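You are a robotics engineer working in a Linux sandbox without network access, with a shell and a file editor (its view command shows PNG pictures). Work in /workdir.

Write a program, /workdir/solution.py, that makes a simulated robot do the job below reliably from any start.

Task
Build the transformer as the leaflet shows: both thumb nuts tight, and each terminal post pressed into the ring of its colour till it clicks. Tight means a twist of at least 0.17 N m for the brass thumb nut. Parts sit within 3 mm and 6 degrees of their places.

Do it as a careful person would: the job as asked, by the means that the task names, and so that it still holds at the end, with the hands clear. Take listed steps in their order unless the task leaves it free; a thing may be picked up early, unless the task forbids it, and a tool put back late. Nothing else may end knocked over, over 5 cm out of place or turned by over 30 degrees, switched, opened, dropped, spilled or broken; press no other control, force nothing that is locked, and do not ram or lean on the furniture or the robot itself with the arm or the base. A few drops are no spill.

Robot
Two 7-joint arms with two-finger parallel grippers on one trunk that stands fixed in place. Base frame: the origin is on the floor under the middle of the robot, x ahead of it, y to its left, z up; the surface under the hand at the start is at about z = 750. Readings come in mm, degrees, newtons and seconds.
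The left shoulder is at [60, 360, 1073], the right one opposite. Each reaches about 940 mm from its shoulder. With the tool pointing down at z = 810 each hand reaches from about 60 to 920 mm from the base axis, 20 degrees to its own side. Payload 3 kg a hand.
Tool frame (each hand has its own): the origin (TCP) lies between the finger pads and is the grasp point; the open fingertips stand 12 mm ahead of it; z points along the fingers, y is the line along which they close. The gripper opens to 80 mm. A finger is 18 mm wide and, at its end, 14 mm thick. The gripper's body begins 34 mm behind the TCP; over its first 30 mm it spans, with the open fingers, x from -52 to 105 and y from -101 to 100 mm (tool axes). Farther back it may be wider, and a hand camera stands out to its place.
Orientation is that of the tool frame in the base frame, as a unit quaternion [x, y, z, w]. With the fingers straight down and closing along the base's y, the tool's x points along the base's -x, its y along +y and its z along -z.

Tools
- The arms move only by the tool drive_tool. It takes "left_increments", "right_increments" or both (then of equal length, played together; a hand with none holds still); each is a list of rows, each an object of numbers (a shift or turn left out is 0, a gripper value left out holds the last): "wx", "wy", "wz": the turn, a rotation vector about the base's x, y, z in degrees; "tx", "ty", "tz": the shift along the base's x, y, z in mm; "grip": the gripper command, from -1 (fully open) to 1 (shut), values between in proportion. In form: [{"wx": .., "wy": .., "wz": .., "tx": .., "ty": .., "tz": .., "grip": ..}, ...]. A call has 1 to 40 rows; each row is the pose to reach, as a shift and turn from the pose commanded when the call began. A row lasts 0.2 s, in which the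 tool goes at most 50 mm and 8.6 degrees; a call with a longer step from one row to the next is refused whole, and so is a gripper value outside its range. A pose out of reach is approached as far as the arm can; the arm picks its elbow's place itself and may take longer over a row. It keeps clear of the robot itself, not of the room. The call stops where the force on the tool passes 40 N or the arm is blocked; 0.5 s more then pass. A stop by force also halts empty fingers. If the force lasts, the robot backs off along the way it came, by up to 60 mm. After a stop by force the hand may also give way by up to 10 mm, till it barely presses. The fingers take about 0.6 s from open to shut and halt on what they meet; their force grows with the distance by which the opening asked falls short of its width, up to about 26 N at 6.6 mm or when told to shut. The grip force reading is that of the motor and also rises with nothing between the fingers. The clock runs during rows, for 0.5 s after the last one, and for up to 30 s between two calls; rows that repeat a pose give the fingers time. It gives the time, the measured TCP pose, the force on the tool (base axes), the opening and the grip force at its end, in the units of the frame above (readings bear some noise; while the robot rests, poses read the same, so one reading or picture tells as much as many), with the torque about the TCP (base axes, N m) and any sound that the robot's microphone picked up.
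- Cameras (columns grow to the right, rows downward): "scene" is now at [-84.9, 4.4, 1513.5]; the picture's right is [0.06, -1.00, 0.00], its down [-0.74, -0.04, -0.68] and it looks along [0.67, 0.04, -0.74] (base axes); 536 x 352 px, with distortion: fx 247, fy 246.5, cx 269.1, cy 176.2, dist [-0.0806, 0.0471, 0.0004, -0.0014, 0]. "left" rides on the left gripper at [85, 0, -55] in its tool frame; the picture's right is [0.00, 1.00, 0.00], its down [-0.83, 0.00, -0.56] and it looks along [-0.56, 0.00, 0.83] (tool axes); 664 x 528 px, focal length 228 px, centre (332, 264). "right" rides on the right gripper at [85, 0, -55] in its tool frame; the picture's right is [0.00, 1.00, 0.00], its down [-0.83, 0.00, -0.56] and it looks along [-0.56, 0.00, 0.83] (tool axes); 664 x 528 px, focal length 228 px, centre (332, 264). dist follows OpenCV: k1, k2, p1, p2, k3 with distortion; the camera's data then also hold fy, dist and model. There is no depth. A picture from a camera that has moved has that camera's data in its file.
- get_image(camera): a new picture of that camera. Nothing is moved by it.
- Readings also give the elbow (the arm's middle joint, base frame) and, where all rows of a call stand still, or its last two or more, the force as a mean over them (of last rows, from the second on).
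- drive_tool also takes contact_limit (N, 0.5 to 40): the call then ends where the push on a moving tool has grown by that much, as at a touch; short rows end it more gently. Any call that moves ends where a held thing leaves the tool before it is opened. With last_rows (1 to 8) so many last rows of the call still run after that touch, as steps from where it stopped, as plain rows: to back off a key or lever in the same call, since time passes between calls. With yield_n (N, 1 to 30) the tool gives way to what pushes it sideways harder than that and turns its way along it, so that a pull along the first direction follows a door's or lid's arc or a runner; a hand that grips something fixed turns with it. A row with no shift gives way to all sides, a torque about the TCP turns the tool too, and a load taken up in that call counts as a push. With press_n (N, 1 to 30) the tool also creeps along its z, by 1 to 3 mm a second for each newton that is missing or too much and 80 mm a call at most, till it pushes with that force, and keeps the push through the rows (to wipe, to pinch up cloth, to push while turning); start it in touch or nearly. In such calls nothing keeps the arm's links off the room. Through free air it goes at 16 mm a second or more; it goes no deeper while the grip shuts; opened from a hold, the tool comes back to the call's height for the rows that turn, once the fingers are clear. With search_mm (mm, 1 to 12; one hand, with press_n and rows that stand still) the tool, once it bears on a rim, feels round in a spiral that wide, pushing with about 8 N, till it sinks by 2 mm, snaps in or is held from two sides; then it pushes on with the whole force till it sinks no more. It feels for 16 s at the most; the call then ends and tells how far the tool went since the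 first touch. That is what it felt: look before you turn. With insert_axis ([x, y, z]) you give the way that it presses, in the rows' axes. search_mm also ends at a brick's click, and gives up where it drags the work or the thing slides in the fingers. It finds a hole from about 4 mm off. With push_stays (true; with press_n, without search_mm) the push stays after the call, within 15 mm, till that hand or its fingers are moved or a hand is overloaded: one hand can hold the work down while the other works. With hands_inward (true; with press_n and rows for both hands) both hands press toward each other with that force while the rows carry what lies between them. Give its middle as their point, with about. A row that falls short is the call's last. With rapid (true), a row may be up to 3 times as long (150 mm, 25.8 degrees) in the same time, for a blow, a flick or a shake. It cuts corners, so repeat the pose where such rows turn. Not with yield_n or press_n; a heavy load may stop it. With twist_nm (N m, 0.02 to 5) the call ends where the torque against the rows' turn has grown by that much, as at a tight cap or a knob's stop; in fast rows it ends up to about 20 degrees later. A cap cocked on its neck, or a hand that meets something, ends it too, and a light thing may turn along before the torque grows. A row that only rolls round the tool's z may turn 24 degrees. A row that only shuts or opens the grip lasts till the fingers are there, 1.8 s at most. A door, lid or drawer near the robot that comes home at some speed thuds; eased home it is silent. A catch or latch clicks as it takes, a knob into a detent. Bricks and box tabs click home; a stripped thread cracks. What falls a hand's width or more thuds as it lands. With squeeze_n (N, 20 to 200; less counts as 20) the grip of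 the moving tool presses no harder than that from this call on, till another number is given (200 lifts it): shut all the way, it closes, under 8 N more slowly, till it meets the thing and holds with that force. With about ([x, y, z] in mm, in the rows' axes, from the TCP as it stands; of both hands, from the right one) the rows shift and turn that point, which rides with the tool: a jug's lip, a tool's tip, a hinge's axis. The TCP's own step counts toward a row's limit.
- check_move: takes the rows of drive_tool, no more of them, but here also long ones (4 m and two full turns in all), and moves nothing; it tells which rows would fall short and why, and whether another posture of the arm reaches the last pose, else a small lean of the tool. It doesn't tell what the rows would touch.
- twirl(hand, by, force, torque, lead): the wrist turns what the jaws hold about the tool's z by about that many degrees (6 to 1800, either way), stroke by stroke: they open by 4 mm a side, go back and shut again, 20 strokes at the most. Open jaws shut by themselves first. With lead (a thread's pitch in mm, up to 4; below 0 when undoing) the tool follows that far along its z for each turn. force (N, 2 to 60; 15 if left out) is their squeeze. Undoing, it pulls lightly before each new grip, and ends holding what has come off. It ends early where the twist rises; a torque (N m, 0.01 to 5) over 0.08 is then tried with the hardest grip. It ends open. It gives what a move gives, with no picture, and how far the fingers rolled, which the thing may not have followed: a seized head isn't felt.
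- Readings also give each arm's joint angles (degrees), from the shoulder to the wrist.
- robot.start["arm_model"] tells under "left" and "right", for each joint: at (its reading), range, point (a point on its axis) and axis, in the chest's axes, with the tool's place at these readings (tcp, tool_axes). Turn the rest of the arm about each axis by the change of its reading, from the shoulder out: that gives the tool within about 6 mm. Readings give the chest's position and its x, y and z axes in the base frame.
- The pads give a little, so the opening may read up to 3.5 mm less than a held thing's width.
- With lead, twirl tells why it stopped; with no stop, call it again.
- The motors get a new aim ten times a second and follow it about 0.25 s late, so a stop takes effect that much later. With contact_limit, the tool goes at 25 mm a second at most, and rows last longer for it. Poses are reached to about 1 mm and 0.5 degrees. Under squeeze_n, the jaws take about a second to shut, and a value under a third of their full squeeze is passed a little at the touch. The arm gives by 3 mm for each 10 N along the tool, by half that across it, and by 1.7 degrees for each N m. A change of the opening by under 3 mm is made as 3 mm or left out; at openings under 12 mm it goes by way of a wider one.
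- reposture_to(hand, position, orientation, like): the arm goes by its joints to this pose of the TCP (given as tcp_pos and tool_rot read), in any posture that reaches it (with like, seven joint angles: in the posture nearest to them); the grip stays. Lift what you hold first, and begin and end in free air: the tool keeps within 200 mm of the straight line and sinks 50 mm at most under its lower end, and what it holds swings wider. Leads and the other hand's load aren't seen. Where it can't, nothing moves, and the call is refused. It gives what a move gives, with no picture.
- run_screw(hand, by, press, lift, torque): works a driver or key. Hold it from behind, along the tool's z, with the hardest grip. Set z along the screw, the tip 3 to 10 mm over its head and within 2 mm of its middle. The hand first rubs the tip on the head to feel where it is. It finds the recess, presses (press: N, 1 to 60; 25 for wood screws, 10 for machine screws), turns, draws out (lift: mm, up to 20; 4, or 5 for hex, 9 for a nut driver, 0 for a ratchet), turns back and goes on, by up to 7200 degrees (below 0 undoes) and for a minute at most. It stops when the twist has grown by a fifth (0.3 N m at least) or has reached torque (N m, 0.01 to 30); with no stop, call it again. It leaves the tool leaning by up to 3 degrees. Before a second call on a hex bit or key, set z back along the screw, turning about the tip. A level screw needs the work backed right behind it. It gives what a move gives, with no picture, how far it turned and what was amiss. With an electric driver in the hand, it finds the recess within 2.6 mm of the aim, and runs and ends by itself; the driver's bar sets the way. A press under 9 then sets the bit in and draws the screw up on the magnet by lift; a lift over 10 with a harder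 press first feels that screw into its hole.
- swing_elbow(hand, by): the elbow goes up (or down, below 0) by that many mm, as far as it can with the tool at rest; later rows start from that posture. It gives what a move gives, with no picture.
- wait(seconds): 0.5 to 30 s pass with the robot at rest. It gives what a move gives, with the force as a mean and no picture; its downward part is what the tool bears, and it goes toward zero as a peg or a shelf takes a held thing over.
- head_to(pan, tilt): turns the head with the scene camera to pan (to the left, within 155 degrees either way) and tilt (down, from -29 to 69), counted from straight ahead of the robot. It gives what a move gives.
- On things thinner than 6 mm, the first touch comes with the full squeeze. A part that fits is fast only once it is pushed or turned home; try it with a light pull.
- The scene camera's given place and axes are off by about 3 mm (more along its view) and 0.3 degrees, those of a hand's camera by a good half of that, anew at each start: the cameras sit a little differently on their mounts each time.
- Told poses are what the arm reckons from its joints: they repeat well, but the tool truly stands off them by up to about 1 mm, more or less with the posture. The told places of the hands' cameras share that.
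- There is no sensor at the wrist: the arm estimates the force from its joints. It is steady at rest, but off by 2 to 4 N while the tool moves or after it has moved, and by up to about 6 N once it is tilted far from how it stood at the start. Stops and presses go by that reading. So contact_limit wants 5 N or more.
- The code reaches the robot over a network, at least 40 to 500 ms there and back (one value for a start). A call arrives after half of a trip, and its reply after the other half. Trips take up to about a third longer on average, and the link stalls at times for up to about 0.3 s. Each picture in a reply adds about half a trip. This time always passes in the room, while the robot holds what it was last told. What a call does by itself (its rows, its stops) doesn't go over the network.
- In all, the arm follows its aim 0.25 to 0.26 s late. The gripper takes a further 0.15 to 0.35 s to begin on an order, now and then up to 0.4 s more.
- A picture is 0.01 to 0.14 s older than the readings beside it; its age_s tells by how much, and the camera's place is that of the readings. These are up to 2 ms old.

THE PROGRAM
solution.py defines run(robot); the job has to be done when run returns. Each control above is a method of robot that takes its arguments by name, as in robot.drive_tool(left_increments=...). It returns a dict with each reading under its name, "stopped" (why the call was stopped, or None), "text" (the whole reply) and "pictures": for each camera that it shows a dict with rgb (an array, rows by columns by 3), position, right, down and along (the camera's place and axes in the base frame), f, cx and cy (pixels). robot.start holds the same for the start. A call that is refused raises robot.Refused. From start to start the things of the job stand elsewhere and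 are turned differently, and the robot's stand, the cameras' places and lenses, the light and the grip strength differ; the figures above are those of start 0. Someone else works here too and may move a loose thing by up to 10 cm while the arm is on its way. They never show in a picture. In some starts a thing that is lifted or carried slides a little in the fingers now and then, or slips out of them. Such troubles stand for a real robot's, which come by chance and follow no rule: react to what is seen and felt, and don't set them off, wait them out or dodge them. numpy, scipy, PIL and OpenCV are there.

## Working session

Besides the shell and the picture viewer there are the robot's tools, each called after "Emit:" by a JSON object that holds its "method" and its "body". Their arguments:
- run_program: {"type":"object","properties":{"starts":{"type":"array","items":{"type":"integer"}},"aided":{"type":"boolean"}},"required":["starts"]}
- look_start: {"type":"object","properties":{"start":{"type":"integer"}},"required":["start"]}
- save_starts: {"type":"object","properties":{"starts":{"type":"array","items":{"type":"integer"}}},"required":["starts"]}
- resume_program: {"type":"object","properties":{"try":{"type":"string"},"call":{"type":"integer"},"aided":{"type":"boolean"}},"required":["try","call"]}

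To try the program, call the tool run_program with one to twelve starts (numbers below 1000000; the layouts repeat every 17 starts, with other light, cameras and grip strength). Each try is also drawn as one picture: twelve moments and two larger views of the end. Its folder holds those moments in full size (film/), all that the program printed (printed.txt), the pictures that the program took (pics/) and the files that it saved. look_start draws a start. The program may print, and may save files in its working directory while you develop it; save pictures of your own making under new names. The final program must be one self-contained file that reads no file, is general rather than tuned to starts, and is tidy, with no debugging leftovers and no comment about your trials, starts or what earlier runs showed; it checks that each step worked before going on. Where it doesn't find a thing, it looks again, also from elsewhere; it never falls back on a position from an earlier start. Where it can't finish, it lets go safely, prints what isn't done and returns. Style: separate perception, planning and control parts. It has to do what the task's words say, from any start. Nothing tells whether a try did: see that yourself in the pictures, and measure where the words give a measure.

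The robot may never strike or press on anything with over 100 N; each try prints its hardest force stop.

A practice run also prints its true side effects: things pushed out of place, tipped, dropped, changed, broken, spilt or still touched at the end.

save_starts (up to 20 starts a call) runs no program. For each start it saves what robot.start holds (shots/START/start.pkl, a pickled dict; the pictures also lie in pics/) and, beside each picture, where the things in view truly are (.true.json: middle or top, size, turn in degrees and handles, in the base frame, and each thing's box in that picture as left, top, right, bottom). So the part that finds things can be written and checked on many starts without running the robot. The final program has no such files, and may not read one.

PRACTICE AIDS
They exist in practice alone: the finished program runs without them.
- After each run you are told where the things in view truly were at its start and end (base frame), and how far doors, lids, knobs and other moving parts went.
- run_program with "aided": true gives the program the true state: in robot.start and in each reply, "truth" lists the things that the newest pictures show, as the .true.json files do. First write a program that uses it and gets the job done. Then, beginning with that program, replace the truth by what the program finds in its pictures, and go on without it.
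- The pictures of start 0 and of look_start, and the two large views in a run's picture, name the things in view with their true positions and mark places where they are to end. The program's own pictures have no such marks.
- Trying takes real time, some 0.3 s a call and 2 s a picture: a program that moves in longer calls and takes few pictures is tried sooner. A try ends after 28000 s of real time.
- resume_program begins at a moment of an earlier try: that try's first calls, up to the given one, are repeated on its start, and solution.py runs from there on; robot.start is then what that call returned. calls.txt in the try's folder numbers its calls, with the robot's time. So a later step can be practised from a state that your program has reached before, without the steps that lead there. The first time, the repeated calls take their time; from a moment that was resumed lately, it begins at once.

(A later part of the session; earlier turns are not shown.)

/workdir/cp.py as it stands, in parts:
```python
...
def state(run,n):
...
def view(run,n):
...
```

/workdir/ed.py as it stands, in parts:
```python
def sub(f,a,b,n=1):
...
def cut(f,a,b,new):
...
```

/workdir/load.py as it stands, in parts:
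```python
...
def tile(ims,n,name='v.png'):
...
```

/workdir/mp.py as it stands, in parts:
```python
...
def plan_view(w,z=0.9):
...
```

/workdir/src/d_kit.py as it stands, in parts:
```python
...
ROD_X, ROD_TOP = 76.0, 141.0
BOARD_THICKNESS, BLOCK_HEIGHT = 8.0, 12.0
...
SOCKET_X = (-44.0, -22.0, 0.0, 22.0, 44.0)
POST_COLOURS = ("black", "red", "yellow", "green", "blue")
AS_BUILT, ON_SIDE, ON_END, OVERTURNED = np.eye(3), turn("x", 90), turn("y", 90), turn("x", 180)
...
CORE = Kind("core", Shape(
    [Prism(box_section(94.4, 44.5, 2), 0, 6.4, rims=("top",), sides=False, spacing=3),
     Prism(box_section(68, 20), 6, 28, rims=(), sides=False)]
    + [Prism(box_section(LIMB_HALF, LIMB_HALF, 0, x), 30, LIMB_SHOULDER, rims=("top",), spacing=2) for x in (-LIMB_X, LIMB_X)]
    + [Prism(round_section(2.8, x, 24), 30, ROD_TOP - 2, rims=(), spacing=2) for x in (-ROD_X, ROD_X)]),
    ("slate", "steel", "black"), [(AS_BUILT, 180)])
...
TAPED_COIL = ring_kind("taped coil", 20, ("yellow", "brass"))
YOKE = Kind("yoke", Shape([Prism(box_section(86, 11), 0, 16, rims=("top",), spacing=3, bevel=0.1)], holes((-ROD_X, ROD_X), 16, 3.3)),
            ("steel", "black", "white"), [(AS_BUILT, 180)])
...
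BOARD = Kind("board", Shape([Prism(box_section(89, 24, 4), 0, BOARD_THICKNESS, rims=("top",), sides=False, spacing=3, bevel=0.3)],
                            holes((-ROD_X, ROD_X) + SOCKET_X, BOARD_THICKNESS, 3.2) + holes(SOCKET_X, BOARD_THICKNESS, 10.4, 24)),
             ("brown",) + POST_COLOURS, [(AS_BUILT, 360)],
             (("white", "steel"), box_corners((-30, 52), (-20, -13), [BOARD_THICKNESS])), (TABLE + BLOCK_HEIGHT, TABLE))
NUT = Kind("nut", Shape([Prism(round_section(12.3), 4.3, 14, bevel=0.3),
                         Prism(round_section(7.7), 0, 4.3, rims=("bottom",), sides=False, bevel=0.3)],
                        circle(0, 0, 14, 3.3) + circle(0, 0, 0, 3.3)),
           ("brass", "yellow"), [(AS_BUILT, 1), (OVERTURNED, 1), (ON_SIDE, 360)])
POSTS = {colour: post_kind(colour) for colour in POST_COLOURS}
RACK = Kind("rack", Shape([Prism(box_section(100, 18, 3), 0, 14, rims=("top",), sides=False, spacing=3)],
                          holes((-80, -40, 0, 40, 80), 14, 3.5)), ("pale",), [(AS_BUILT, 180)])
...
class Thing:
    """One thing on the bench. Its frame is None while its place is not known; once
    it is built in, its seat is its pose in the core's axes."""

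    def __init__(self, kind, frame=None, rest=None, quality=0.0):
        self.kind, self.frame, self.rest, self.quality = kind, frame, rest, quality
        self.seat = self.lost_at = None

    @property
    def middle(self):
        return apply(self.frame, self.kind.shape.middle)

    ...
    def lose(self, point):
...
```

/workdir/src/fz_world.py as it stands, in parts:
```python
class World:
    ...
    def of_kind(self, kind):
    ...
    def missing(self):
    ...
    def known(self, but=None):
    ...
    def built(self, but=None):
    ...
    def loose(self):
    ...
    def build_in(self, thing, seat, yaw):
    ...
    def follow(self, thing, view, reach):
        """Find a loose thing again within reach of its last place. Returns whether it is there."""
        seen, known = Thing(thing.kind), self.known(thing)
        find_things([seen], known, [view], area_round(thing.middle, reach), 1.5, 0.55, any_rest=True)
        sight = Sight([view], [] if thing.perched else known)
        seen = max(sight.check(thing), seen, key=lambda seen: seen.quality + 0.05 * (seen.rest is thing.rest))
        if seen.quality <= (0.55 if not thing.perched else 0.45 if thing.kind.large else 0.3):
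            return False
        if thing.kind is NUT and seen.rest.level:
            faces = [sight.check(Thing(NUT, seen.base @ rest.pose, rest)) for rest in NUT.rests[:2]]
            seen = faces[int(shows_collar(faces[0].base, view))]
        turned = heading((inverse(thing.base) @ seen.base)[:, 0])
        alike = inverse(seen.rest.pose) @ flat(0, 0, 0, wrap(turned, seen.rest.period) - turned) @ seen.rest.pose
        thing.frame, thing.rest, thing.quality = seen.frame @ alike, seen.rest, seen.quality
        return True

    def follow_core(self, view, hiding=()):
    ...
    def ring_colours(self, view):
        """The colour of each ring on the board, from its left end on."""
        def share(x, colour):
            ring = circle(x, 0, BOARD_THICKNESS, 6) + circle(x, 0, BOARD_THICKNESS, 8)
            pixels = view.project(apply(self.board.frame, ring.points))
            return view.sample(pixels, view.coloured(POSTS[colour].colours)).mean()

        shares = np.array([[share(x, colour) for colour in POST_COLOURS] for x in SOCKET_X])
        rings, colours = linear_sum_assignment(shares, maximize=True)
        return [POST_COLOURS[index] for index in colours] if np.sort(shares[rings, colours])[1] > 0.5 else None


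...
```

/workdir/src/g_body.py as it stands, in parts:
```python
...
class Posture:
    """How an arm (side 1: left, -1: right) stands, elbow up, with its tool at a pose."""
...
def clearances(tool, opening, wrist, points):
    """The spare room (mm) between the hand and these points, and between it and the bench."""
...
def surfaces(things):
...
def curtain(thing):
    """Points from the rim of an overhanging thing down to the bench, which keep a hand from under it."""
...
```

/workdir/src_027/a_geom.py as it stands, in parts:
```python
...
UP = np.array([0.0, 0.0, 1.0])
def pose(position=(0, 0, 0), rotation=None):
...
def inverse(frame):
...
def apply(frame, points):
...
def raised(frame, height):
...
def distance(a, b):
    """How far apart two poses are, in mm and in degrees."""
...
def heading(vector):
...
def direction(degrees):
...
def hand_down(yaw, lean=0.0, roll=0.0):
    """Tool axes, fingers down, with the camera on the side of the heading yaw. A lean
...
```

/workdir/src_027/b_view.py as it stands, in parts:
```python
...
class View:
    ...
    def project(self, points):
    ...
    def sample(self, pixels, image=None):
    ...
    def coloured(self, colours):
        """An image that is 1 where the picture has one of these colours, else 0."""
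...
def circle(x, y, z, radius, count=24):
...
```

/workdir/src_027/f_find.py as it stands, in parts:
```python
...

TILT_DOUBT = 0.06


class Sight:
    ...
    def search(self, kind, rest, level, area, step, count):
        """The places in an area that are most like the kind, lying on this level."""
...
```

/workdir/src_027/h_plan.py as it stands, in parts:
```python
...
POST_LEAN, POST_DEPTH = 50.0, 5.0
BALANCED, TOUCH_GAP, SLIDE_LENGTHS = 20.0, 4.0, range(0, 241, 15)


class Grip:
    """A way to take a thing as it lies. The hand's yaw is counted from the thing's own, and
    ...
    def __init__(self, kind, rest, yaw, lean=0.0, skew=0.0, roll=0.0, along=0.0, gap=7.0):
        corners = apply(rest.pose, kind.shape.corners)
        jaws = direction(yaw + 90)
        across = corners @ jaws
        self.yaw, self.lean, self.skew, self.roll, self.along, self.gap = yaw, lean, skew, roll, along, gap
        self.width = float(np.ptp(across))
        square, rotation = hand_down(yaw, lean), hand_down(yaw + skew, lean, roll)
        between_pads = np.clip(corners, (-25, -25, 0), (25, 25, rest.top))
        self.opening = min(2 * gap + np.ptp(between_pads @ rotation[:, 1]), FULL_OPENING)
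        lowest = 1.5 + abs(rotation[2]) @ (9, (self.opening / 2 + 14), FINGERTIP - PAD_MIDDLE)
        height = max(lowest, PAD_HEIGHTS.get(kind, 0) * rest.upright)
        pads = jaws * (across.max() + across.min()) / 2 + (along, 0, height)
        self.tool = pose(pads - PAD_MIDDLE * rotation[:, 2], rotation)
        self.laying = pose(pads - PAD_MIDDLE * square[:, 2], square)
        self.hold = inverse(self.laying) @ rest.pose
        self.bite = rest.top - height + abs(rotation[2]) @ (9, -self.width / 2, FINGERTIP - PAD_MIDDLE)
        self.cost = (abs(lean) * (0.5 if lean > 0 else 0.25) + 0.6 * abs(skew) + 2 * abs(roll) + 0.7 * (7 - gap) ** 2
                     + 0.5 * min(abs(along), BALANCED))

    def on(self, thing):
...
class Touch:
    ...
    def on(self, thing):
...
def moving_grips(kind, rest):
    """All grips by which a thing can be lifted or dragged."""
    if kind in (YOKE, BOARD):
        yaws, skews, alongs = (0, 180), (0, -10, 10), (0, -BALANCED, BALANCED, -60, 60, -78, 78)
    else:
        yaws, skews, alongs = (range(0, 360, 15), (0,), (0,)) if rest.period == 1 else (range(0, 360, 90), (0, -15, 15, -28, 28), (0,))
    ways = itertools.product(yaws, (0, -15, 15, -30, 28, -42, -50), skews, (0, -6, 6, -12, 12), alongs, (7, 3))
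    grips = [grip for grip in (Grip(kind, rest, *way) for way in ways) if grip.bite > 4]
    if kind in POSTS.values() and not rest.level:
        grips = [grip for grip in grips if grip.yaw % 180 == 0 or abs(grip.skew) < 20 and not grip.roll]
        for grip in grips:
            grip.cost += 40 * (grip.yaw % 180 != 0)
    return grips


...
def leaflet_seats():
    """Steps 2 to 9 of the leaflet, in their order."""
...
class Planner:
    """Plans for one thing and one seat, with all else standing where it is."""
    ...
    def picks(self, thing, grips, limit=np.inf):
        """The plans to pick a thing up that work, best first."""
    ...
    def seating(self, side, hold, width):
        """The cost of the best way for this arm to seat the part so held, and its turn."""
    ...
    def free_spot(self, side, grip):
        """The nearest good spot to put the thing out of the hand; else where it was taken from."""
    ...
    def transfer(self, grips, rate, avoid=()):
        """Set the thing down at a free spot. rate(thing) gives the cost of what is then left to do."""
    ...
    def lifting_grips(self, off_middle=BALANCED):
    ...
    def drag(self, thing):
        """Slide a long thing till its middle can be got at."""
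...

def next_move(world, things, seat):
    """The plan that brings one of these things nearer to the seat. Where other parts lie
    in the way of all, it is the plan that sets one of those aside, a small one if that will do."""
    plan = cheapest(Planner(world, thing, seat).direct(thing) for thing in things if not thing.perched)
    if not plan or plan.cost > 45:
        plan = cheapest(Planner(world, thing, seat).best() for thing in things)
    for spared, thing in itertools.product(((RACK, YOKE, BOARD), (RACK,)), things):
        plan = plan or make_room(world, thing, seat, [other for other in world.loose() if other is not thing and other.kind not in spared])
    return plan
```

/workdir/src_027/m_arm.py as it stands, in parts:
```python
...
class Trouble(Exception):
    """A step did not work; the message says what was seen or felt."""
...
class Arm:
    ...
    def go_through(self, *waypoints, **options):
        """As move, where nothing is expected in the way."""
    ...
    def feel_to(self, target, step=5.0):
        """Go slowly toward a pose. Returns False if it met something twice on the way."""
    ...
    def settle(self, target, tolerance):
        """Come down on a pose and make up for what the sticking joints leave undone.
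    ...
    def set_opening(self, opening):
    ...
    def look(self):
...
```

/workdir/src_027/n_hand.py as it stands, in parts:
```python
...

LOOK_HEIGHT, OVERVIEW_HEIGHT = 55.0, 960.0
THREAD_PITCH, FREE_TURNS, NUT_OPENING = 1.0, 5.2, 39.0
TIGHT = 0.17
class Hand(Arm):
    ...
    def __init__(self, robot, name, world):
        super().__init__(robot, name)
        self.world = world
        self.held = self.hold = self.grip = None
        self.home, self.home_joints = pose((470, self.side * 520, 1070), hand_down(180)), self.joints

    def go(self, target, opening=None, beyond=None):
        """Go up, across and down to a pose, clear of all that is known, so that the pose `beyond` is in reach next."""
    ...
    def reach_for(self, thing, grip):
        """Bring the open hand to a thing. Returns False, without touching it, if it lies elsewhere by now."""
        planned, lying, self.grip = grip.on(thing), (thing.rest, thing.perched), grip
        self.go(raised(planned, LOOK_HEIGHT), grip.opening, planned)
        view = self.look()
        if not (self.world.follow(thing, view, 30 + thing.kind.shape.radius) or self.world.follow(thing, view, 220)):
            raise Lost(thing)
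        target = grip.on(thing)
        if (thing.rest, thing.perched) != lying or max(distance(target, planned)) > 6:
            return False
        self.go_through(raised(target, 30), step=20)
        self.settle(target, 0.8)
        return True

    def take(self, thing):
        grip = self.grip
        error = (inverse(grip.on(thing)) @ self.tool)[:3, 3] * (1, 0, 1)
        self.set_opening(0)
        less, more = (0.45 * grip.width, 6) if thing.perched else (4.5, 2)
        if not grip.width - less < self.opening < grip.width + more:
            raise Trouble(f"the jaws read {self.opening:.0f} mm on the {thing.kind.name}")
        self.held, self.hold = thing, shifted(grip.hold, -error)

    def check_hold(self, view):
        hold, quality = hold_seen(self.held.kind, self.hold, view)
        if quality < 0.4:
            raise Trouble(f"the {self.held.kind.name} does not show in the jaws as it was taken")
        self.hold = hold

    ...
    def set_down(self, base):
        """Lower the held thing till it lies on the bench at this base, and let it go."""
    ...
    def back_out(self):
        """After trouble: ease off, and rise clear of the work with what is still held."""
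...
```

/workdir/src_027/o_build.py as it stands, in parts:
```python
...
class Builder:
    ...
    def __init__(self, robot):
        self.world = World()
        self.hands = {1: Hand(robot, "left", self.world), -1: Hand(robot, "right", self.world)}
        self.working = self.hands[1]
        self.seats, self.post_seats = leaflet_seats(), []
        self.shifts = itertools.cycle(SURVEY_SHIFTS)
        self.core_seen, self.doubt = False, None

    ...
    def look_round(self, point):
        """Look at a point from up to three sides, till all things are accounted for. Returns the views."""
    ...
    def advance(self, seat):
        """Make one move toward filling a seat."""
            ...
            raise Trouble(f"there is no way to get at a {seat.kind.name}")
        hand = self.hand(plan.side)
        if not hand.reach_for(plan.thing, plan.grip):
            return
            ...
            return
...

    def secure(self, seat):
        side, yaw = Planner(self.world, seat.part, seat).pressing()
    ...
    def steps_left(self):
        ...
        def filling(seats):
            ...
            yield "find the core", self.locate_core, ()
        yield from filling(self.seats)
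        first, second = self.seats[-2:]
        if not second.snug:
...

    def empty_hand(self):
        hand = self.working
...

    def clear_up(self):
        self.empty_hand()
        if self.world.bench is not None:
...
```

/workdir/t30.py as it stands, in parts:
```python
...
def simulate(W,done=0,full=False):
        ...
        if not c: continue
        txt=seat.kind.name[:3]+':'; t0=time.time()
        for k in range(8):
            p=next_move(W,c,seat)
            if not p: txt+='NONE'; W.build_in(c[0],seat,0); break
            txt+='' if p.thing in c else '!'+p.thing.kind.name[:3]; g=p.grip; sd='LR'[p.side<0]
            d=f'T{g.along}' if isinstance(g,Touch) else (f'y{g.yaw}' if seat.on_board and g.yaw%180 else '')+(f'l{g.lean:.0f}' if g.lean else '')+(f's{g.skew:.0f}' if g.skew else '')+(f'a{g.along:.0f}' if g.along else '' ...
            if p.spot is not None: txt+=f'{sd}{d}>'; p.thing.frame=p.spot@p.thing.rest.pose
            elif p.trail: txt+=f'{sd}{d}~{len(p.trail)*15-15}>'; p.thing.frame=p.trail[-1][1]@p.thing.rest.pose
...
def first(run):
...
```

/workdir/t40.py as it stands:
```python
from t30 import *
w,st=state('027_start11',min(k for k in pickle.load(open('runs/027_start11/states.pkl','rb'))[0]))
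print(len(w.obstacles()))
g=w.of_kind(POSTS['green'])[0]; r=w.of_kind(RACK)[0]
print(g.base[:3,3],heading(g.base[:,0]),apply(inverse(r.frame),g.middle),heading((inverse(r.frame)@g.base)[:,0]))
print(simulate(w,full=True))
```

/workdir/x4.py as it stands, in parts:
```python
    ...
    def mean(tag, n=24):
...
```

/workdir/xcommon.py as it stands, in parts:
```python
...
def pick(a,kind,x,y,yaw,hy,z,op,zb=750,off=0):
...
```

```bash
cd /workdir && python3 - <<'E'
from ed import *
sub('h',"pads = jaws * (across.max() + across.min()) / 2 + (along, 0, height)","pads = jaws * (across.max() + across.min()) / 2 + along * direction(yaw % 180) + height * UP")
sub('h',"""        yaws, skews, alongs = (range(0, 360, 15), (0,), (0,)) if rest.period == 1 else (range(0, 360, 90), (0, -15, 15, -28, 28), (0,))
""","""        yaws, skews = (range(0, 360, 15), (0,)) if rest.period == 1 else (range(0, 360, 90), (0, -15, 15, -28, 28))
        alongs = (0, -4, 4)
""")
E
time OMP_NUM_THREADS=1 python3 t40.py; time OMP_NUM_THREADS=1 python3 t30.py 027_start10 027_start13 027_start15 027_start16 027_start2 025_start1 025_start3 025_start4 026_start8 026_start14 026_start11 018_start6 018_start7 018_start12 024_start0
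```

```text
15410
[ 675.46 -365.21  750.  ] 88.9723624138451 [ 19.63 -24.95   7.24] -0.8112973804021929
gre:Ry90a-4>Rl-50[7s]
027_start10 cop:Ll-30>R yok:LT79~150>L[9s] bla:Ra4>Ll-50 red:Rl-42s28>Ll-50 yel:Ry90>Rl-50
027_start13 cop:L(26) yok:Ll-42s-10a78~150>L[15s] sle:R(39) sle:La-4>R[17s] boa:Rg4 yel:Rl-42>Rl-50 gre:Rl-50(25) blu:Rl-42s28>Rl-50
027_start15 yok:LT79~240>L[15s]
027_start16 red:Rl-15a4>Rl-50 yel:Rl-50(44) gre:Ll-30s-15a4>Rl-50 blu:NONE[7s]
027_start2 cop:Ll-42>R tap:L(28) yok:LT79~105>L[13s] bla:Ra4>Ll-50 yel:Rs-15a4>Ll-50
025_start1 spa:L(27) yok:Ll-15a78~90>L[7s] sle:Rl-30a-4r-6>R[10s] red:Rl-50(33) gre:Ry90l-50a-4>Rl-50
025_start3 spa:L(25) spa:Ll-30a-4>R tap:Ll-42>R yok:!nutRl-30r-6>!boaRl-30s10a20>RT-79~120>Rl-30a-20>R[37s] bla:Ll-50(32) blu:Ly270l15>Rl-50[13s]
025_start4 tap:Ll15a4>R yok:Ll-50a78~150>L sle:Rl-50a4>R[11s] boa:Ra10 bla:Rl-50(29) red:R>Ll-50(25) yel:Rl-30s-15a4>Rl-50 gre:Ll-30>Rl-50
026_start8 yok:Ll-15s-10a20>L boa:Rg4 bla:Rl-15s15a-4>Ll-50 yel:Ry90l-50a-4>Rl-50 blu:Rl-50(49)
026_start14 yok:Ll-15r6>L nut:R(46)[13s] red:Rl-50(42) yel:Rl-42>Ll-50(26) gre:Rl-50(26) blu:Rl-50(45)
026_start11 boa:Ra10 gre:Ry90a-4>Rl-50
018_start6 yok:Ll-42s-10a20r12>R[7s] sle:Rl-50>R[12s] nut:R(28) bla:Rl-42s-28a4>Ll-50[8s] yel:Rl-50(37)
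018_start7 yok:LT79~150>L[15s] sle:R(37) sle:R(52)[12s] boa:Ra10 gre:Rl-50(29) blu:Ry90a-4>Rl-50
018_start12 yok:Rl-30s-10a20r6>R[6s] red:Rl-50(28)
real	0m8.584s
user	0m7.048s
sys	0m0.146s
Traceback (most recent call last):
  File "/workdir/t30.py", line 26, in <module>
    for r in sys.argv[1:]: print(r,simulate(state(r,first(r))[0],full=True),flush=True)
                                                    ~~~~~^^^
  File "/workdir/t30.py", line 24, in first
    S,_=pickle.load(open(f'/workdir/runs/{run}/states.pkl','rb')); return max(k for k in S if k<0)
                    ~~~~^^^^^^^^^^^^^^^^^^^^^^^^^^^^^^^^^^^^^^^^
FileNotFoundError: [Errno 2] No such file or directory: '/workdir/runs/024_start0/states.pkl'

real	5m42.473s
user	5m30.323s
sys	0m0.696s
```

```bash
cd /workdir && python3 - <<'E'
from ed import *
sub('h',"+ 0.5 * min(abs(along), BALANCED))","+ (0.5 if kind.large else 4) * min(abs(along), BALANCED))")
E
cat > t41.py <<'E'
from t30 import *
w=state('027_start16',first('027_start16'))[0]
for t in w.things:
    if 'post' in t.kind.name or t.kind in (CORE,RACK): print(t.kind.name,t.middle,heading(t.frame[:,2]) if 'post' in t.kind.name else heading(t.frame[:,0]), apply(inverse(w.core.frame),t.middle))
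tile([plan_view(w,.9)],1)
E
OMP_NUM_THREADS=1 python3 t41.py
```

```text
core [698.35 -30.27 753.2 ] -90.19335846129478 [0.  0.  3.2]
rack [ 698.25 -284.87  757.  ] 89.8934875756481 [254.6    0.76   7.  ]
black post [ 624.39 -397.47  757.24] 137.78223791933584 [367.45 -72.73   7.24]
red post [ 826.85 -315.33  757.24] 135.338358634187 [284.63 129.45   7.24]
yellow post [ 848.34 -411.8   757.24] 169.88361550329995 [381.02 151.27   7.24]
green post [596.5  -77.37 757.24] -103.2105278340835 [  47.45 -101.69    7.24]
blue post [842.25 -44.95 757.24] -87.11826460290861 [ 14.2  143.94   7.24]
```

View /workdir/v.png

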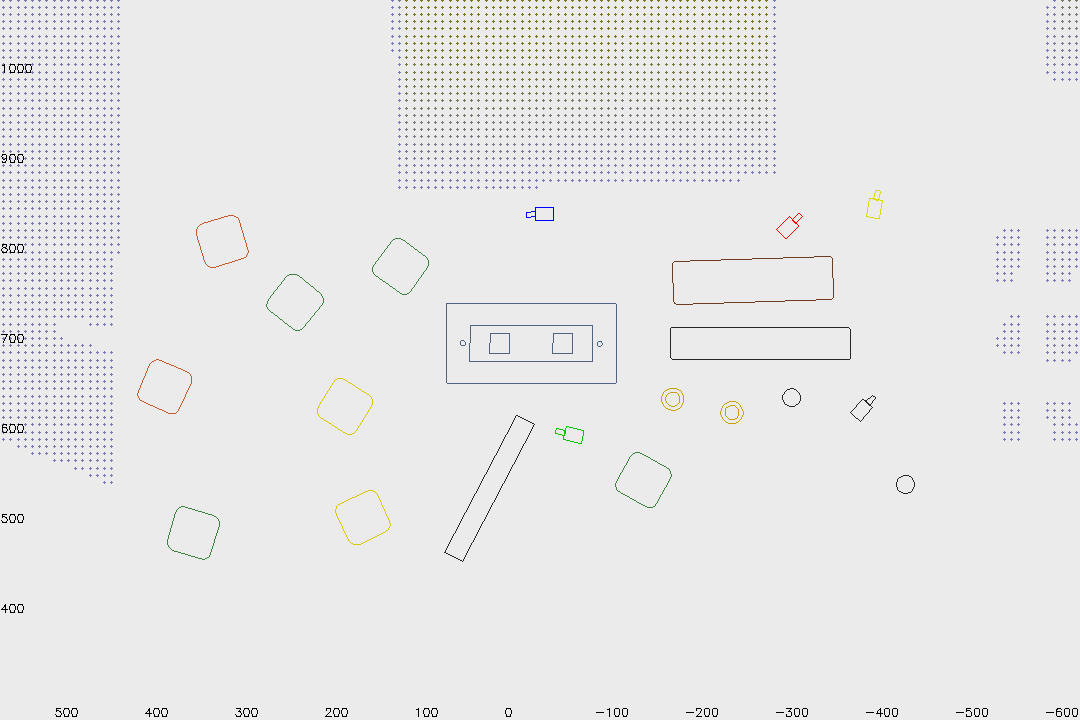

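```bash
cd /workdir && ls shots | tr '\n' ' '; ls shots/0 shots/0/pics; python3 - <<'E'
import json,glob,collections,numpy as np
np.set_printoptions(precision=0,suppress=True,linewidth=200)
P=collections.defaultdict(list)
for s in range(17):
    fs=glob.glob(f'/workdir/shots/{s}/**/*.true.json',recursive=True); T={}
    for f in fs:
        d=json.load(open(f)); d=d if isinstance(d,list) else d.get('things',d)
        for t in d: T[t['name']]=t
    if s==0: print(list(T))
    core=[t for n,t in T.items() if 'core' in n][0]['centre']
    for n,t in T.items():
        k=[w for w in ('spacer','coil','yoke','sleeve','board','nut','post','core','rack','leaflet') if w in n]
        if k: P[k[-1]].append(list(t['centre'][:2])+list(np.subtract(t['centre'][:2],core[:2])))
for k,v in P.items():
    v=np.array(v); print(k,len(v),'min',v.min(0),'max',v.max(0))
v=np.array(P['post']+P['nut']+P['sleeve']); print(v[(v[:,2]>60)&(v[:,3]>-170)])
E
```

```text
0 1 10 11 12 13 14 15 16 2 3 4 5 6 7 8 9 shots/0:
pics
start.pkl

shots/0/pics:
000_left.json
000_left.png
000_left.true.json
000_right.json
000_right.png
000_right.true.json
000_scene.json
000_scene.png
000_scene.true.json
['transformer core', 'green spacer', 'bare copper coil', 'taped coil', 'core yoke', 'porcelain sleeve', 'terminal board', 'brass thumb nut', 'green terminal post']
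core 34 min [ 485. -147. -210.  -14.] max [873. 194. 276. 124.]
spacer 17 min [ 436.  -43. -267.  -34.] max [882. 341. 293. 322.]
coil 34 min [ 406.  -62. -242.   32.] max [894. 443. 250. 418.]
sleeve 17 min [ 415. -570. -251. -447.] max [851.  68. 148.  53.]
board 17 min [ 708. -380.   24. -300.] max [ 864. -162.  281. -203.]
nut 17 min [ 419. -552. -207. -457.] max [ 803.  -71.  151. -101.]
post 17 min [ 451. -533. -203. -391.] max [922. 155. 174. 136.]
[[ 737.   36.   89.  -34.]
 [ 743.  -94.   98. -111.]
 [ 782.  -71.  134. -141.]
 [ 771. -252.  123. -122.]
 [ 851.  -38.  103. -108.]
 [ 806. -137.  113. -102.]]
```

```bash
cd /workdir && cat > t42.py <<'E'
from t30 import *
def layouts():
    out={}
    for r in sorted(os.listdir('runs')):
        if os.path.exists(f'runs/{r}/states.pkl') and r[:3]>='015':
            try:
                w=state(r,first(r))[0]
                if not w.missing() and len(w.built())==1: out[int(r.split('start')[1])%17]=r
            except Exception as e: pass
    return out
if __name__=='__main__':
    L=layouts(); print(L)
    P=collections.defaultdict(list); G=[]
    for k,r in L.items():
        w=state(r,first(r))[0]
        for t in w.things: P[t.kind.name.split()[-1]].append(np.r_[t.middle[:2],(t.middle-w.core.middle)[:2]])
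        G.append(min(KDTree(surfaces([a])[:,:2]).query(surfaces([b])[:,:2])[0].min() for a,b in itertools.combinations(w.things,2) if RACK not in (a.kind,b.kind) or BOARD not in (a.kind,b.kind)))
    np.set_printoptions(precision=0)
    for k,v in P.items(): v=np.array(v); print(k,len(v),'min',v.min(0),'max',v.max(0))
    print(np.array(G))
    v=np.array(P['post']+P['nut']+P['sleeve']); print(v[(v[:,2]>50)&(v[:,3]>-170)])
E
OMP_NUM_THREADS=1 python3 t42.py
```

```text
{0: '015_start0', 2: '027_start2', 5: '015_start5', 9: '015_start9', 1: '025_start1', 12: '018_start12', 14: '026_start14', 3: '025_start3', 6: '018_start6', 7: '018_start7', 10: '027_start10', 4: '025_start4', 11: '027_start11', 8: '026_start8', 13: '027_start13', 15: '027_start15', 16: '027_start16'}
core 17 min [ 534. -147.    0.    0.] max [749.  71.   0.   0.]
board 17 min [ 708. -380.   25. -300.] max [ 865. -162.  280. -202.]
yoke 17 min [ 485. -131. -210.  -14.] max [871. 194. 275. 124.]
rack 17 min [ 635. -385.  -55. -290.] max [ 749. -184.  165. -238.]
coil 68 min [ 405. -167. -242.  -44.] max [895. 444. 250. 417.]
spacer 68 min [ 433. -267. -266. -138.] max [882. 450. 294. 410.]
sleeve 34 min [ 415. -570. -250. -447.] max [940. 178. 255. 162.]
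nut 34 min [ 420. -551. -227. -456.] max [865. -41. 213. -60.]
post 85 min [ 406. -536. -284. -463.] max [922. 156. 311. 137.]
[20.  7. 22. 29. 28. 20. 26. 19. 21.  6. 11. 16.  6. 22. 26. 21. 22.]
[[ 784.   71.  136.    1.]
 [ 737.   32.   89.  -39.]
 [ 791. -152.  144. -169.]
 [ 738.  -96.   91. -112.]
 [ 731.   23.   84.   52.]
 [ 736. -156.   89. -127.]
 [ 845.  -86.  311. -142.]
 [ 805. -257.   61. -163.]
 [ 776. -127.   73. -133.]
 [ 842.  -45.  144.  -15.]
 [ 781.  -71.  133. -141.]
 [ 799. -289.  146. -142.]
 [ 865. -196.  121. -102.]
 [ 797. -289.   93. -165.]
 [ 708. -100.   61. -147.]
 [ 772. -251.  124. -122.]
 [ 805. -137.  112. -102.]
 [ 851.  -38.  103. -109.]
 [ 688.  -95.  154. -150.]]
```

```bash
cd /workdir && cat > t43.py <<'E'
from t30 import *
def shares(frame,view):
    def share(x, colour):
        ring = circle(x, 0, BOARD_THICKNESS, 6) + circle(x, 0, BOARD_THICKNESS, 8)
        pixels = view.project(apply(frame, ring.points))
        return view.sample(pixels, view.coloured(POSTS[colour].colours)).mean()
    return np.array([[share(x, colour) for colour in POST_COLOURS] for x in SOCKET_X])
for run in sorted(os.listdir('runs')):
    if run[:3] not in ('018','025','026','027'): continue
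    L=open(f'runs/{run}/log.txt').read().split('\n'); n=None
    for l in L:
        m=re.search(r'#(\d+) image',l)
        if m: n=int(m.group(1))
        m=re.search(r'follow board \d+ True .*? \[(.*?)\] .*TRUE\[(.*?)\] tilt(\d+)$',l)
        if m:
            v,w,_,_=view(run,n)
            if w.board.frame is None: continue
            w.follow(w.board,v,121); S=shares(w.board.frame,v)
            print(run,n,m.group(3),S.max(0), ''.join(POST_COLOURS[i][0] for i in S.argmax(1)))
E
OMP_NUM_THREADS=1 python3 t43.py | awk '{print}' | cut -c1-80 | (head -14; echo; grep -E " 1[0-9][0-9] \[")
cat > t44.py <<'E'
from load import *
for side in (1,-1):
  for x in (400,450,500,550,600):
    for z in (1000,1100):
      p=Posture(side,pose((x,0,z),hand_down(-90*side,-90))); q=Posture(side,pose((x,side*120,z),hand_down(-90*side,-90)))
      if side==1: print(x,z,f'strain {p.strain:.0f} {q.strain:.0f} stretch {p.stretch:.0f} bend {p.bend:.0f} roll {p.roll:.0f} yaw {p.yaw:.0f}')
E
python3 t44.py
```

```text
018_start1 231 0 [1. 1. 1. 1. 1.] brygb
018_start1 243 0 [1.   1.   1.   0.85 0.88] brygb
018_start12 229 0 [1. 1. 1. 1. 1.] brygb
018_start14 233 0 [1. 1. 1. 1. 1.] brygb
018_start6 298 0 [1.   0.54 0.99 0.77 1.  ] brygb
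018_start7 248 0 [0.93 1.   1.   0.93 1.  ] brygb
025_start1 270 0 [1. 1. 1. 1. 1.] brygb
025_start1 319 19 [1.   1.   1.   0.95 1.  ] brygb
025_start1 357 19 [0.93 1.   1.   1.   1.  ] brygb
025_start1 401 0 [1.   1.   1.   0.99 1.  ] brygb
025_start1 408 0 [1. 1. 1. 1. 1.] brygb
025_start1 412 0 [1. 1. 1. 1. 1.] brygb
025_start1 424 0 [1. 1. 1. 1. 1.] brygb
025_start1 436 0 [1. 1. 1. 1. 1.] brygb

400 1000 strain 0 6 stretch 340 bend 78 roll 24 yaw 180
400 1100 strain 0 10 stretch 338 bend 72 roll 38 yaw 194
450 1000 strain 0 0 stretch 382 bend 79 roll 27 yaw 185
450 1100 strain 0 0 stretch 380 bend 74 roll 40 yaw 198
500 1000 strain 0 0 stretch 425 bend 79 roll 30 yaw 191
500 1100 strain 0 0 stretch 422 bend 75 roll 41 yaw 202
550 1000 strain 0 0 stretch 468 bend 79 roll 33 yaw 196
550 1100 strain 0 0 stretch 465 bend 76 roll 44 yaw 206
600 1000 strain 0 0 stretch 511 bend 79 roll 37 yaw 201
600 1100 strain 0 0 stretch 508 bend 77 roll 46 yaw 211
```

```bash
cd /workdir && OMP_NUM_THREADS=1 python3 t43.py > /tmp/o.txt; grep -E " 1[0-9][0-9] \[" /tmp/o.txt | head -12; grep -v brygb /tmp/o.txt | grep -v -E " 1[0-9][0-9] \[" | head; awk '{print}' /tmp/o.txt | grep -E "0\.[0-7]" | grep -v -E " 1[0-9][0-9] \[" | head
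```

```text
027_start15 422 174 [0.25 0.   0.   0.   0.  ] bbbbb
027_start15 432 180 [0. 0. 0. 0. 0.] bbbbb
027_start15 436 180 [0. 0. 0. 0. 0.] bbbbb
027_start16 446 170 [0. 0. 0. 0. 0.] bbbbb
027_start16 457 180 [0. 0. 0. 0. 0.] bbbbb
027_start16 461 180 [0.97 0.   0.   0.   0.  ] bbbbb
027_start13 355 0 [0.94 0.   0.81 0.67 1.  ] bbygb
018_start6 298 0 [1.   0.54 0.99 0.77 1.  ] brygb
026_start8 369 0 [1.   1.   1.   0.78 1.  ] brygb
026_start8 412 0 [0.82 0.89 0.98 0.7  1.  ] brygb
027_start13 355 0 [0.94 0.   0.81 0.67 1.  ] bbygb
```

```bash
cd /workdir && python3 - <<'E'
from ed import *
# perception
sub('f','''TILT_DOUBT = 0.06
''','''def ring_shares(frame, view):
    """For each socket of a board, how much the ring round it shows of each post's colour."""
    def share(x, colour):
        ring = circle(x, 0, BOARD_THICKNESS, 6) + circle(x, 0, BOARD_THICKNESS, 8)
        return view.sample(view.project(apply(frame, ring.points)), view.coloured(POSTS[colour].colours)).mean()

    return np.array([[share(x, colour) for colour in POST_COLOURS] for x in SOCKET_X])


TILT_DOUBT = 0.06
''')
cut('fz','''        def share(x, colour):''','''        rings, colours = linear''','''        shares = ring_shares(self.board.frame, view)
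''')
sub('fz','''        thing.frame, thing.rest, thing.quality = seen.frame @ alike, seen.rest, seen.quality
''','''        thing.frame, thing.rest, thing.quality = seen.frame @ alike, seen.rest, seen.quality
        thing.face_down = thing.kind is BOARD and np.sum(ring_shares(thing.frame, view).max(axis=0) > 0.5) < 3
''')
sub('d','''        self.seat = self.lost_at = None

    @property
    def middle''','''        self.seat = self.lost_at = None
        self.face_down = False

    @property
    def middle''')
sub('d','''    """One thing on the bench. Its frame is None while its place is not known; once
    it is built in, its seat is its pose in the core's axes."""''','''    """One thing on the bench. Its frame is None while its place is not known; once it is built in,
    its seat is its pose in the core's axes. A board that lies face down has the frame of an upright one."""''')
# planning
sub('h','(0, -15, 15, -30, 28, -42, -50)','(0, -15, 15, -22, -30, 28, -42, -50)')
sub('h','''def next_move(''','''def fetch_out(world):
    """The plan that brings out a small part which the finished transformer would hem in, if there is one."""
    top = Thing(BOARD, raised(world.core.frame, ROD_TOP))
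    gone = [thing for thing in world.loose() if thing.kind is not RACK]
    for thing in world.loose():
        if thing.kind.large:
            continue
        now, later = Planner(world, thing, None), Planner(world, thing, None, gone)
        later.points = np.vstack([later.points, surfaces([top]), curtain(top)])

        def later_cost(lying):
            return next((pick.cost for pick in later.picks(lying, later.lifting_grips(), 1) if pick.cost < HEMMED_IN), np.inf)

        if later_cost(thing) == np.inf and (plan := now.transfer(now.lifting_grips(), later_cost)):
            return plan
    return None


def next_move(''')
sub('h','BALANCED, TOUCH_GAP, SLIDE_LENGTHS = 20.0, 4.0, range(0, 241, 15)\n','BALANCED, TOUCH_GAP, SLIDE_LENGTHS = 20.0, 4.0, range(0, 241, 15)\nHEMMED_IN = 70.0\n')
# hand
sub('n','''    def take(self, thing):
        grip = self.grip
        error = (inverse(grip.on(thing)) @ self.tool)[:3, 3] * (1, 0, 1)
''','''    def take(self, thing):
        """Shut the jaws on a thing that the hand has reached for."""
        grip = self.grip
        error = (inverse(self.target) @ self.tool)[:3, 3] * (1, 0, 1)
''')
sub('n','''        target = grip.on(thing)
        if (thing.rest, thing.perched) != lying or max(distance(target, planned)) > 6:
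            return False
        self.go_through(raised(target, 30), step=20)
        self.settle(target, 0.8)
        return True
''','''        self.target = grip.on(thing)
        if (thing.rest, thing.perched) != lying or max(distance(self.target, planned)) > 6:
            return False
        self.go_through(raised(self.target, 30), step=20)
        self.settle(self.target, 0.8)
        return True
''')
sub('n','self.held = self.hold = self.grip = None','self.held = self.hold = self.grip = self.target = None')
sub('n','''    def check_hold(self, view):''','''    def offer(self):
        """Hold a long thing upright, out toward the other arm."""
        self.go(pose(MEETING_POINT, hand_down(-90 * self.side, -90)))
        self.check_hold(self.look())

    def take_over(self, giver):
        """Take what the other hand offers, by its other face and just above that hand's fingers."""
        thing, given, back = giver.held, giver.grip, pose((0, 0, -130))
        self.grip = Grip(thing.kind, thing.rest, given.yaw, along=given.along + 26 * direction(given.yaw)[0])
        self.target = giver.tool @ giver.hold @ pose((0, 0, thing.kind.height), OVERTURNED) @ inverse(self.grip.hold)
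        self.go(self.target @ back, self.grip.opening)
        self.feel_to(self.target)
        self.take(thing)
        giver.held = None
        giver.set_opening(self.grip.opening)
        giver.go_through(giver.aim @ back, step=20)

    def check_hold(self, view):''')
sub('n','LOOK_HEIGHT, OVERVIEW_HEIGHT = 55.0, 960.0\n','LOOK_HEIGHT, OVERVIEW_HEIGHT, MEETING_POINT = 55.0, 960.0, (440.0, 0.0, 1000.0)\n')
# builder
cut('o','''        hand = self.hand(plan.side)
        if not hand.reach_for''','''    def secure(''','''        self.carry_out(plan, seat)

    def carry_out(self, plan, seat=None):
        hand, thing = self.hand(plan.side), plan.thing
        if not hand.reach_for(thing, plan.grip):
            return
        if plan.trail:
            hand.drag(thing, plan.trail)
            return
        hand.take(thing)
        if plan.spot is not None:
            hand.set_down(plan.spot)
        elif thing.face_down:
            self.turn_over(hand, thing)
        else:
            cost, yaw = Planner(self.world, thing, seat).seating(hand.side, hand.hold, plan.grip.width)
            if cost == np.inf:
                raise Trouble(f"the {seat.kind.name} cannot be put on as it is held")
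            (hand.plug_in if seat.on_board else hand.screw_on if seat.kind is NUT else hand.slip_on)(seat, yaw)

    def turn_over(self, giver, board):
        """Pass the board from hand to hand, lay it down, and see anew which way round it lies."""
        giver.offer()
        taker = self.working = self.hands[-giver.side]
        taker.take_over(giver)
        self.hand(taker.side).set_down(Planner(self.world, board, None).free_spot(taker.side, taker.grip))
        board.lose(board.middle)
        self.look_round(board.lost_at)

    def clear_round_core(self):
        plan = fetch_out(self.world)
        self.core_clear = plan is None
        if plan:
            self.carry_out(plan)

''')
sub('o','self.core_seen, self.doubt = False, None','self.core_seen, self.core_clear, self.doubt = False, False, None')
sub('o','''        yield from filling(self.seats)
''','''        yield from filling(seat for seat in self.seats if seat.on_limb)
        if not self.core_clear:
            yield "fetch out the small parts from behind the core", self.clear_round_core, ()
        yield from filling(self.seats)
''')
cut('o','''    def empty_hand(self):''','''    def clear_up''','''    def empty_hands(self):
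        for hand in (self.working, self.hands[-self.working.side]):
            if hand is self.working or hand.held:
                hand.back_out()
            if hand.held:
                self.hand(hand.side).set_down(Planner(self.world, hand.held, None).free_spot(hand.side, hand.grip))

''')
sub('o','self.empty_hand()','self.empty_hands()',2)
E
cat >> t30.py <<'E'
E
python3 - <<'E'
s=open('/workdir/t30.py').read()
s=s.replace("""        txt=seat.kind.name[:3]+':'; t0=time.time()
""","""        txt=seat.kind.name[:3]+':'; t0=time.time()
        if seat.kind is YOKE:
            for k in range(6):
                p=fetch_out(W)
                if not p: break
                txt='F'+p.thing.kind.name[:3]+f'({p.cost:.0f})'+txt; p.thing.frame=p.spot@p.thing.rest.pose
""")
open('/workdir/t30.py','w').write(s)
E
grep -n "def hand" -A6 src/o_build.py; time OMP_NUM_THREADS=1 python3 t30.py 027_start16 027_start15 015_start0 015_start5 015_start9
```

```text
23:    def hand(self, side):
24-        """The hand of one side, once the other is out of its way."""
25-        self.working = self.hands[-side]
26-        self.working.park()
27-        self.working = self.hands[side]
28-        return self.working
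29-
027_start16 yok:R[14s] red:Rl-22>Rl-50 yel:Rl-50(44) gre:Ll-15s-28>Rl-50 blu:NONE[7s]
027_start15 yok:LT79~240>L[15s]
015_start0 Fgre(96)Fyel(76)yok:L[26s] boa:Ra-10g2(43)
015_start5 tap:Rl-15a4>R
015_start9 yok:LT79~150>L[15s] sle:R(27) nut:R(30) bla:Ll-50s-28>Ll-50[10s] yel:Rl-22>Rl-50
real	2m1.281s
user	1m56.716s
sys	0m0.970s
```

```bash
cd /workdir && cat > t41.py <<'E'
from t30 import *
w=state('027_start16',first('027_start16'))[0]
b=w.of_kind(POSTS['blue'])[0]
def show(tag):
    P=Planner(w,b,None); ps=P.picks(b,P.lifting_grips())
    print(tag,len(ps),[(p.side,p.grip.yaw,p.grip.lean,p.grip.skew,p.grip.roll,p.grip.along,round(p.cost)) for p in ps[:5]])
show('bare')
for seat in leaflet_seats():
    c=[t for t in w.of_kind(seat.kind) if t.seat is None]; w.build_in(c[0],seat,0)
    if seat.x>=0: show(str(seat))
print(w.bench.points[np.argsort(norm(w.bench.points-b.middle,axis=1))[:3]])
E
OMP_NUM_THREADS=1 python3 t41.py; ls runs/027_start16/pics | head -20
```

```text
bare 0 []
the right spacer at 28 mm 0 []
the right copper coil at 38 mm 0 []
the right spacer at 62 mm 0 []
the right taped coil at 72 mm 0 []
the yoke 0 []
the right sleeve at 111 mm 0 []
the board 0 []
the right nut at 133 mm 0 []
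[[872.   -36.   756.45]
 [872.   -28.   756.45]
 [880.   -44.   762.9 ]]
000_left.json
000_left.png
000_right.json
000_right.png
000_scene.json
000_scene.png
002_left.json
002_left.png
006_right.json
006_right.png
009_left.json
009_left.png
012_left.json
012_left.png
014_left.json
014_left.png
016_left.json
016_left.png
020_right.json
020_right.png
```

```bash
cd /workdir && cat > t41.py <<'E'
from t30 import *
w=state('027_start16',first('027_start16'))[0]
b=w.of_kind(POSTS['blue'])[0]
P=Planner(w,b,None); rest=surfaces(t for t in w.known() if t is not b)
for g in P.lifting_grips():
    if g.along==0 and g.gap==7 and g.roll==0 and g.skew in (0,15,-15):
        T=g.on(b); po=Posture(-1,T)
        r=[clearances(T,g.opening,po.wrist,x)[0] for x in (w.bench.points,rest,surfaces([b]))]
        if min(r)>-6 and po.stretch<740: print(g.yaw,g.lean,g.skew,f'head {heading(T[:,0]):.0f} strain {po.strain:.0f} stretch {po.stretch:.0f} {Posture(-1,raised(T,80)).stretch:.0f} roll {po.roll:.0f}',np.array(r),clearances(T,g.opening,po.wrist,rest)[1])
E
OMP_NUM_THREADS=1 python3 t41.py; python3 -c "
import json
d=json.load(open('/workdir/shots/16/pics/000_scene.true.json')); d=d if isinstance(d,list) else d.get('things',d)
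print([t['name'] for t in d])"
```

```text
0 15 -15 head -102 strain inf stretch 737 728 roll -65 [-4.   -4.    5.72] 3.5
180 -15 -15 head 78 strain inf stretch 737 728 roll 115 [-4.   -4.    5.72] 3.5
180 -42 0 head 93 strain inf stretch 739 726 roll 82 [-4.   18.    5.56] 3.5
180 -50 0 head 93 strain inf stretch 740 725 roll 77 [-4.   15.16  5.56] 2.556195088330128
['transformer core', 'green spacer', 'green spacer', 'bare copper coil', 'bare copper coil', 'green spacer', 'green spacer', 'taped coil', 'taped coil', 'core yoke', 'porcelain sleeve', 'porcelain sleeve', 'terminal board', 'brass thumb nut', 'brass thumb nut', 'green terminal post']
```

View /workdir/runs/027_start16/pics/014_left.png

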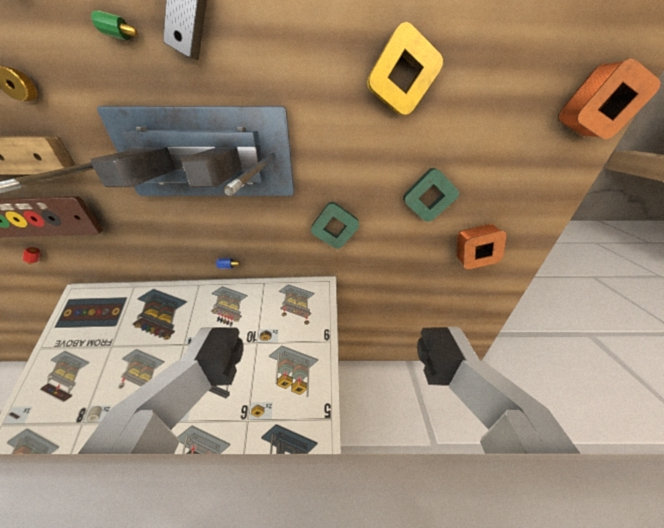

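```bash
cd /workdir && cat > t41.py <<'E'
from t30 import *
w=state('027_start16',first('027_start16'))[0]
b=w.of_kind(POSTS['blue'])[0]
P=Planner(w,b,None); rest=surfaces(t for t in w.known() if t is not b)
for g in P.lifting_grips():
    if g.along==0 and g.gap==7 and g.roll==0 and g.skew in (0,) and g.yaw%180:
        T=g.on(b); po=Posture(-1,T)
        r=[clearances(T,g.opening,po.wrist,x)[0] for x in (w.bench.points,rest,surfaces([b]))]
        print(g.yaw,g.lean,g.skew,f'head {heading(T[:,0]):.0f} strain {po.strain:.0f} stretch {po.stretch:.0f} {Posture(-1,raised(T,80)).stretch:.0f} roll {po.roll:.0f} bend {po.bend:.0f}',np.array(r),clearances(T,g.opening,po.wrist,rest)[1])
E
OMP_NUM_THREADS=1 python3 t41.py
```

```text
90 0 0 head 3 strain inf stretch 764 757 roll -161 bend 70 [-4.  18.   5.8] 3.5
90 -15 0 head 3 strain inf stretch 720 710 roll -157 bend 54 [ -0.95 -23.76   5.8 ] 3.5
90 15 0 head 3 strain inf stretch 816 811 roll -163 bend 86 [-1.  18.   5.8] 3.5
90 -22 0 head 3 strain 13 stretch 704 692 roll -151 bend 35 [ 11.71 -42.48   5.8 ] 3.5
90 -30 0 head 3 strain 6 stretch 691 676 roll -139 bend 23 [ 18.   -57.89   5.8 ] 3.5
90 28 0 head 3 strain inf stretch 864 860 roll -163 bend 99 [-12.   18.    5.8] 3.5
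90 -42 0 head 3 strain 10 stretch 677 660 roll -91 bend 13 [ 18.   -44.17   5.8 ] 3.5
90 -50 0 head 3 strain 8 stretch 674 658 roll -52 bend 15 [ 18.   -29.11   5.8 ] 2.556195088330128
270 0 0 head -177 strain inf stretch 764 757 roll 19 bend 70 [ 7.12 18.    5.8 ] 3.5
270 -15 0 head -177 strain inf stretch 816 811 roll 17 bend 86 [-3.  18.   5.8] 3.5
270 15 0 head -177 strain inf stretch 720 710 roll 23 bend 54 [ 18.   -23.76   5.8 ] 3.5
270 -22 0 head -177 strain inf stretch 842 838 roll 17 bend 93 [-9.08 18.    5.8 ] 3.5
270 -30 0 head -177 strain inf stretch 872 868 roll 17 bend 101 [-12.   18.    5.8] 3.5
270 28 0 head -177 strain 7 stretch 693 679 roll 37 bend 26 [ 18.   -55.06   5.8 ] 3.5
270 -42 0 head -177 strain inf stretch 917 912 roll 17 bend 112 [-12.   18.    5.8] 3.5
270 -50 0 head -177 strain inf stretch 946 940 roll 17 bend 119 [-38.87  18.     5.8 ] 2.556195088330128
```

```bash
cd /workdir && python3 - <<'E'
from ed import *
sub('h','''        grips = [grip for grip in grips if grip.yaw % 180 == 0 or abs(grip.skew) < 20 and not grip.roll]
''','')
E
cat > t41.py <<'E'
from t30 import *
w=state('027_start16',first('027_start16'))[0]
b=w.of_kind(POSTS['blue'])[0]
def show(tag):
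    P=Planner(w,b,None); ps=P.picks(b,P.lifting_grips())
    print(tag,len(ps),[(p.side,p.grip.yaw,p.grip.lean,p.grip.skew,p.grip.roll,p.grip.along,round(p.cost)) for p in ps[:5]])
show('bare')
for seat in leaflet_seats():
    c=[t for t in w.of_kind(seat.kind) if t.seat is None]; w.build_in(c[0],seat,0)
    if seat.x>=0 and seat.kind in (TAPED_COIL,NUT): show(str(seat))
E
time OMP_NUM_THREADS=1 python3 t41.py; grep -h "TAKE.*post.*yaw\(90\|270\)" runs/0[12]*/log.txt | head
```

```text
bare 0 []
the right taped coil at 72 mm 0 []
the right nut at 133 mm 0 []
TAKE right blue post [ 679.2 -314.2  750. ] 92.2 yaw90 l0 s0 r0 a0 g7 
TAKE right green post [ 922.3 -177.5  750. ] -92.9 yaw90 l-42 s0 r0 a0 g7 
TAKE left blue post [666.2 -58.5 750. ] -103.2 yaw270 l15 s0 r0 a0 g7 
TAKE right yellow post [ 899.3 -169.3  750. ] -54.3 yaw90 l-50 s0 r0 a0 g7 
TAKE right yellow post [ 900.1 -165.6  750. ] -77.6 yaw90 l-50 s15 r0 a0 g3 
TAKE right yellow post [ 734.9 -306.8  750. ] 96.4 yaw90 l0 s0 r0 a0 g7 
real	0m12.202s
user	0m11.648s
sys	0m0.494s
```

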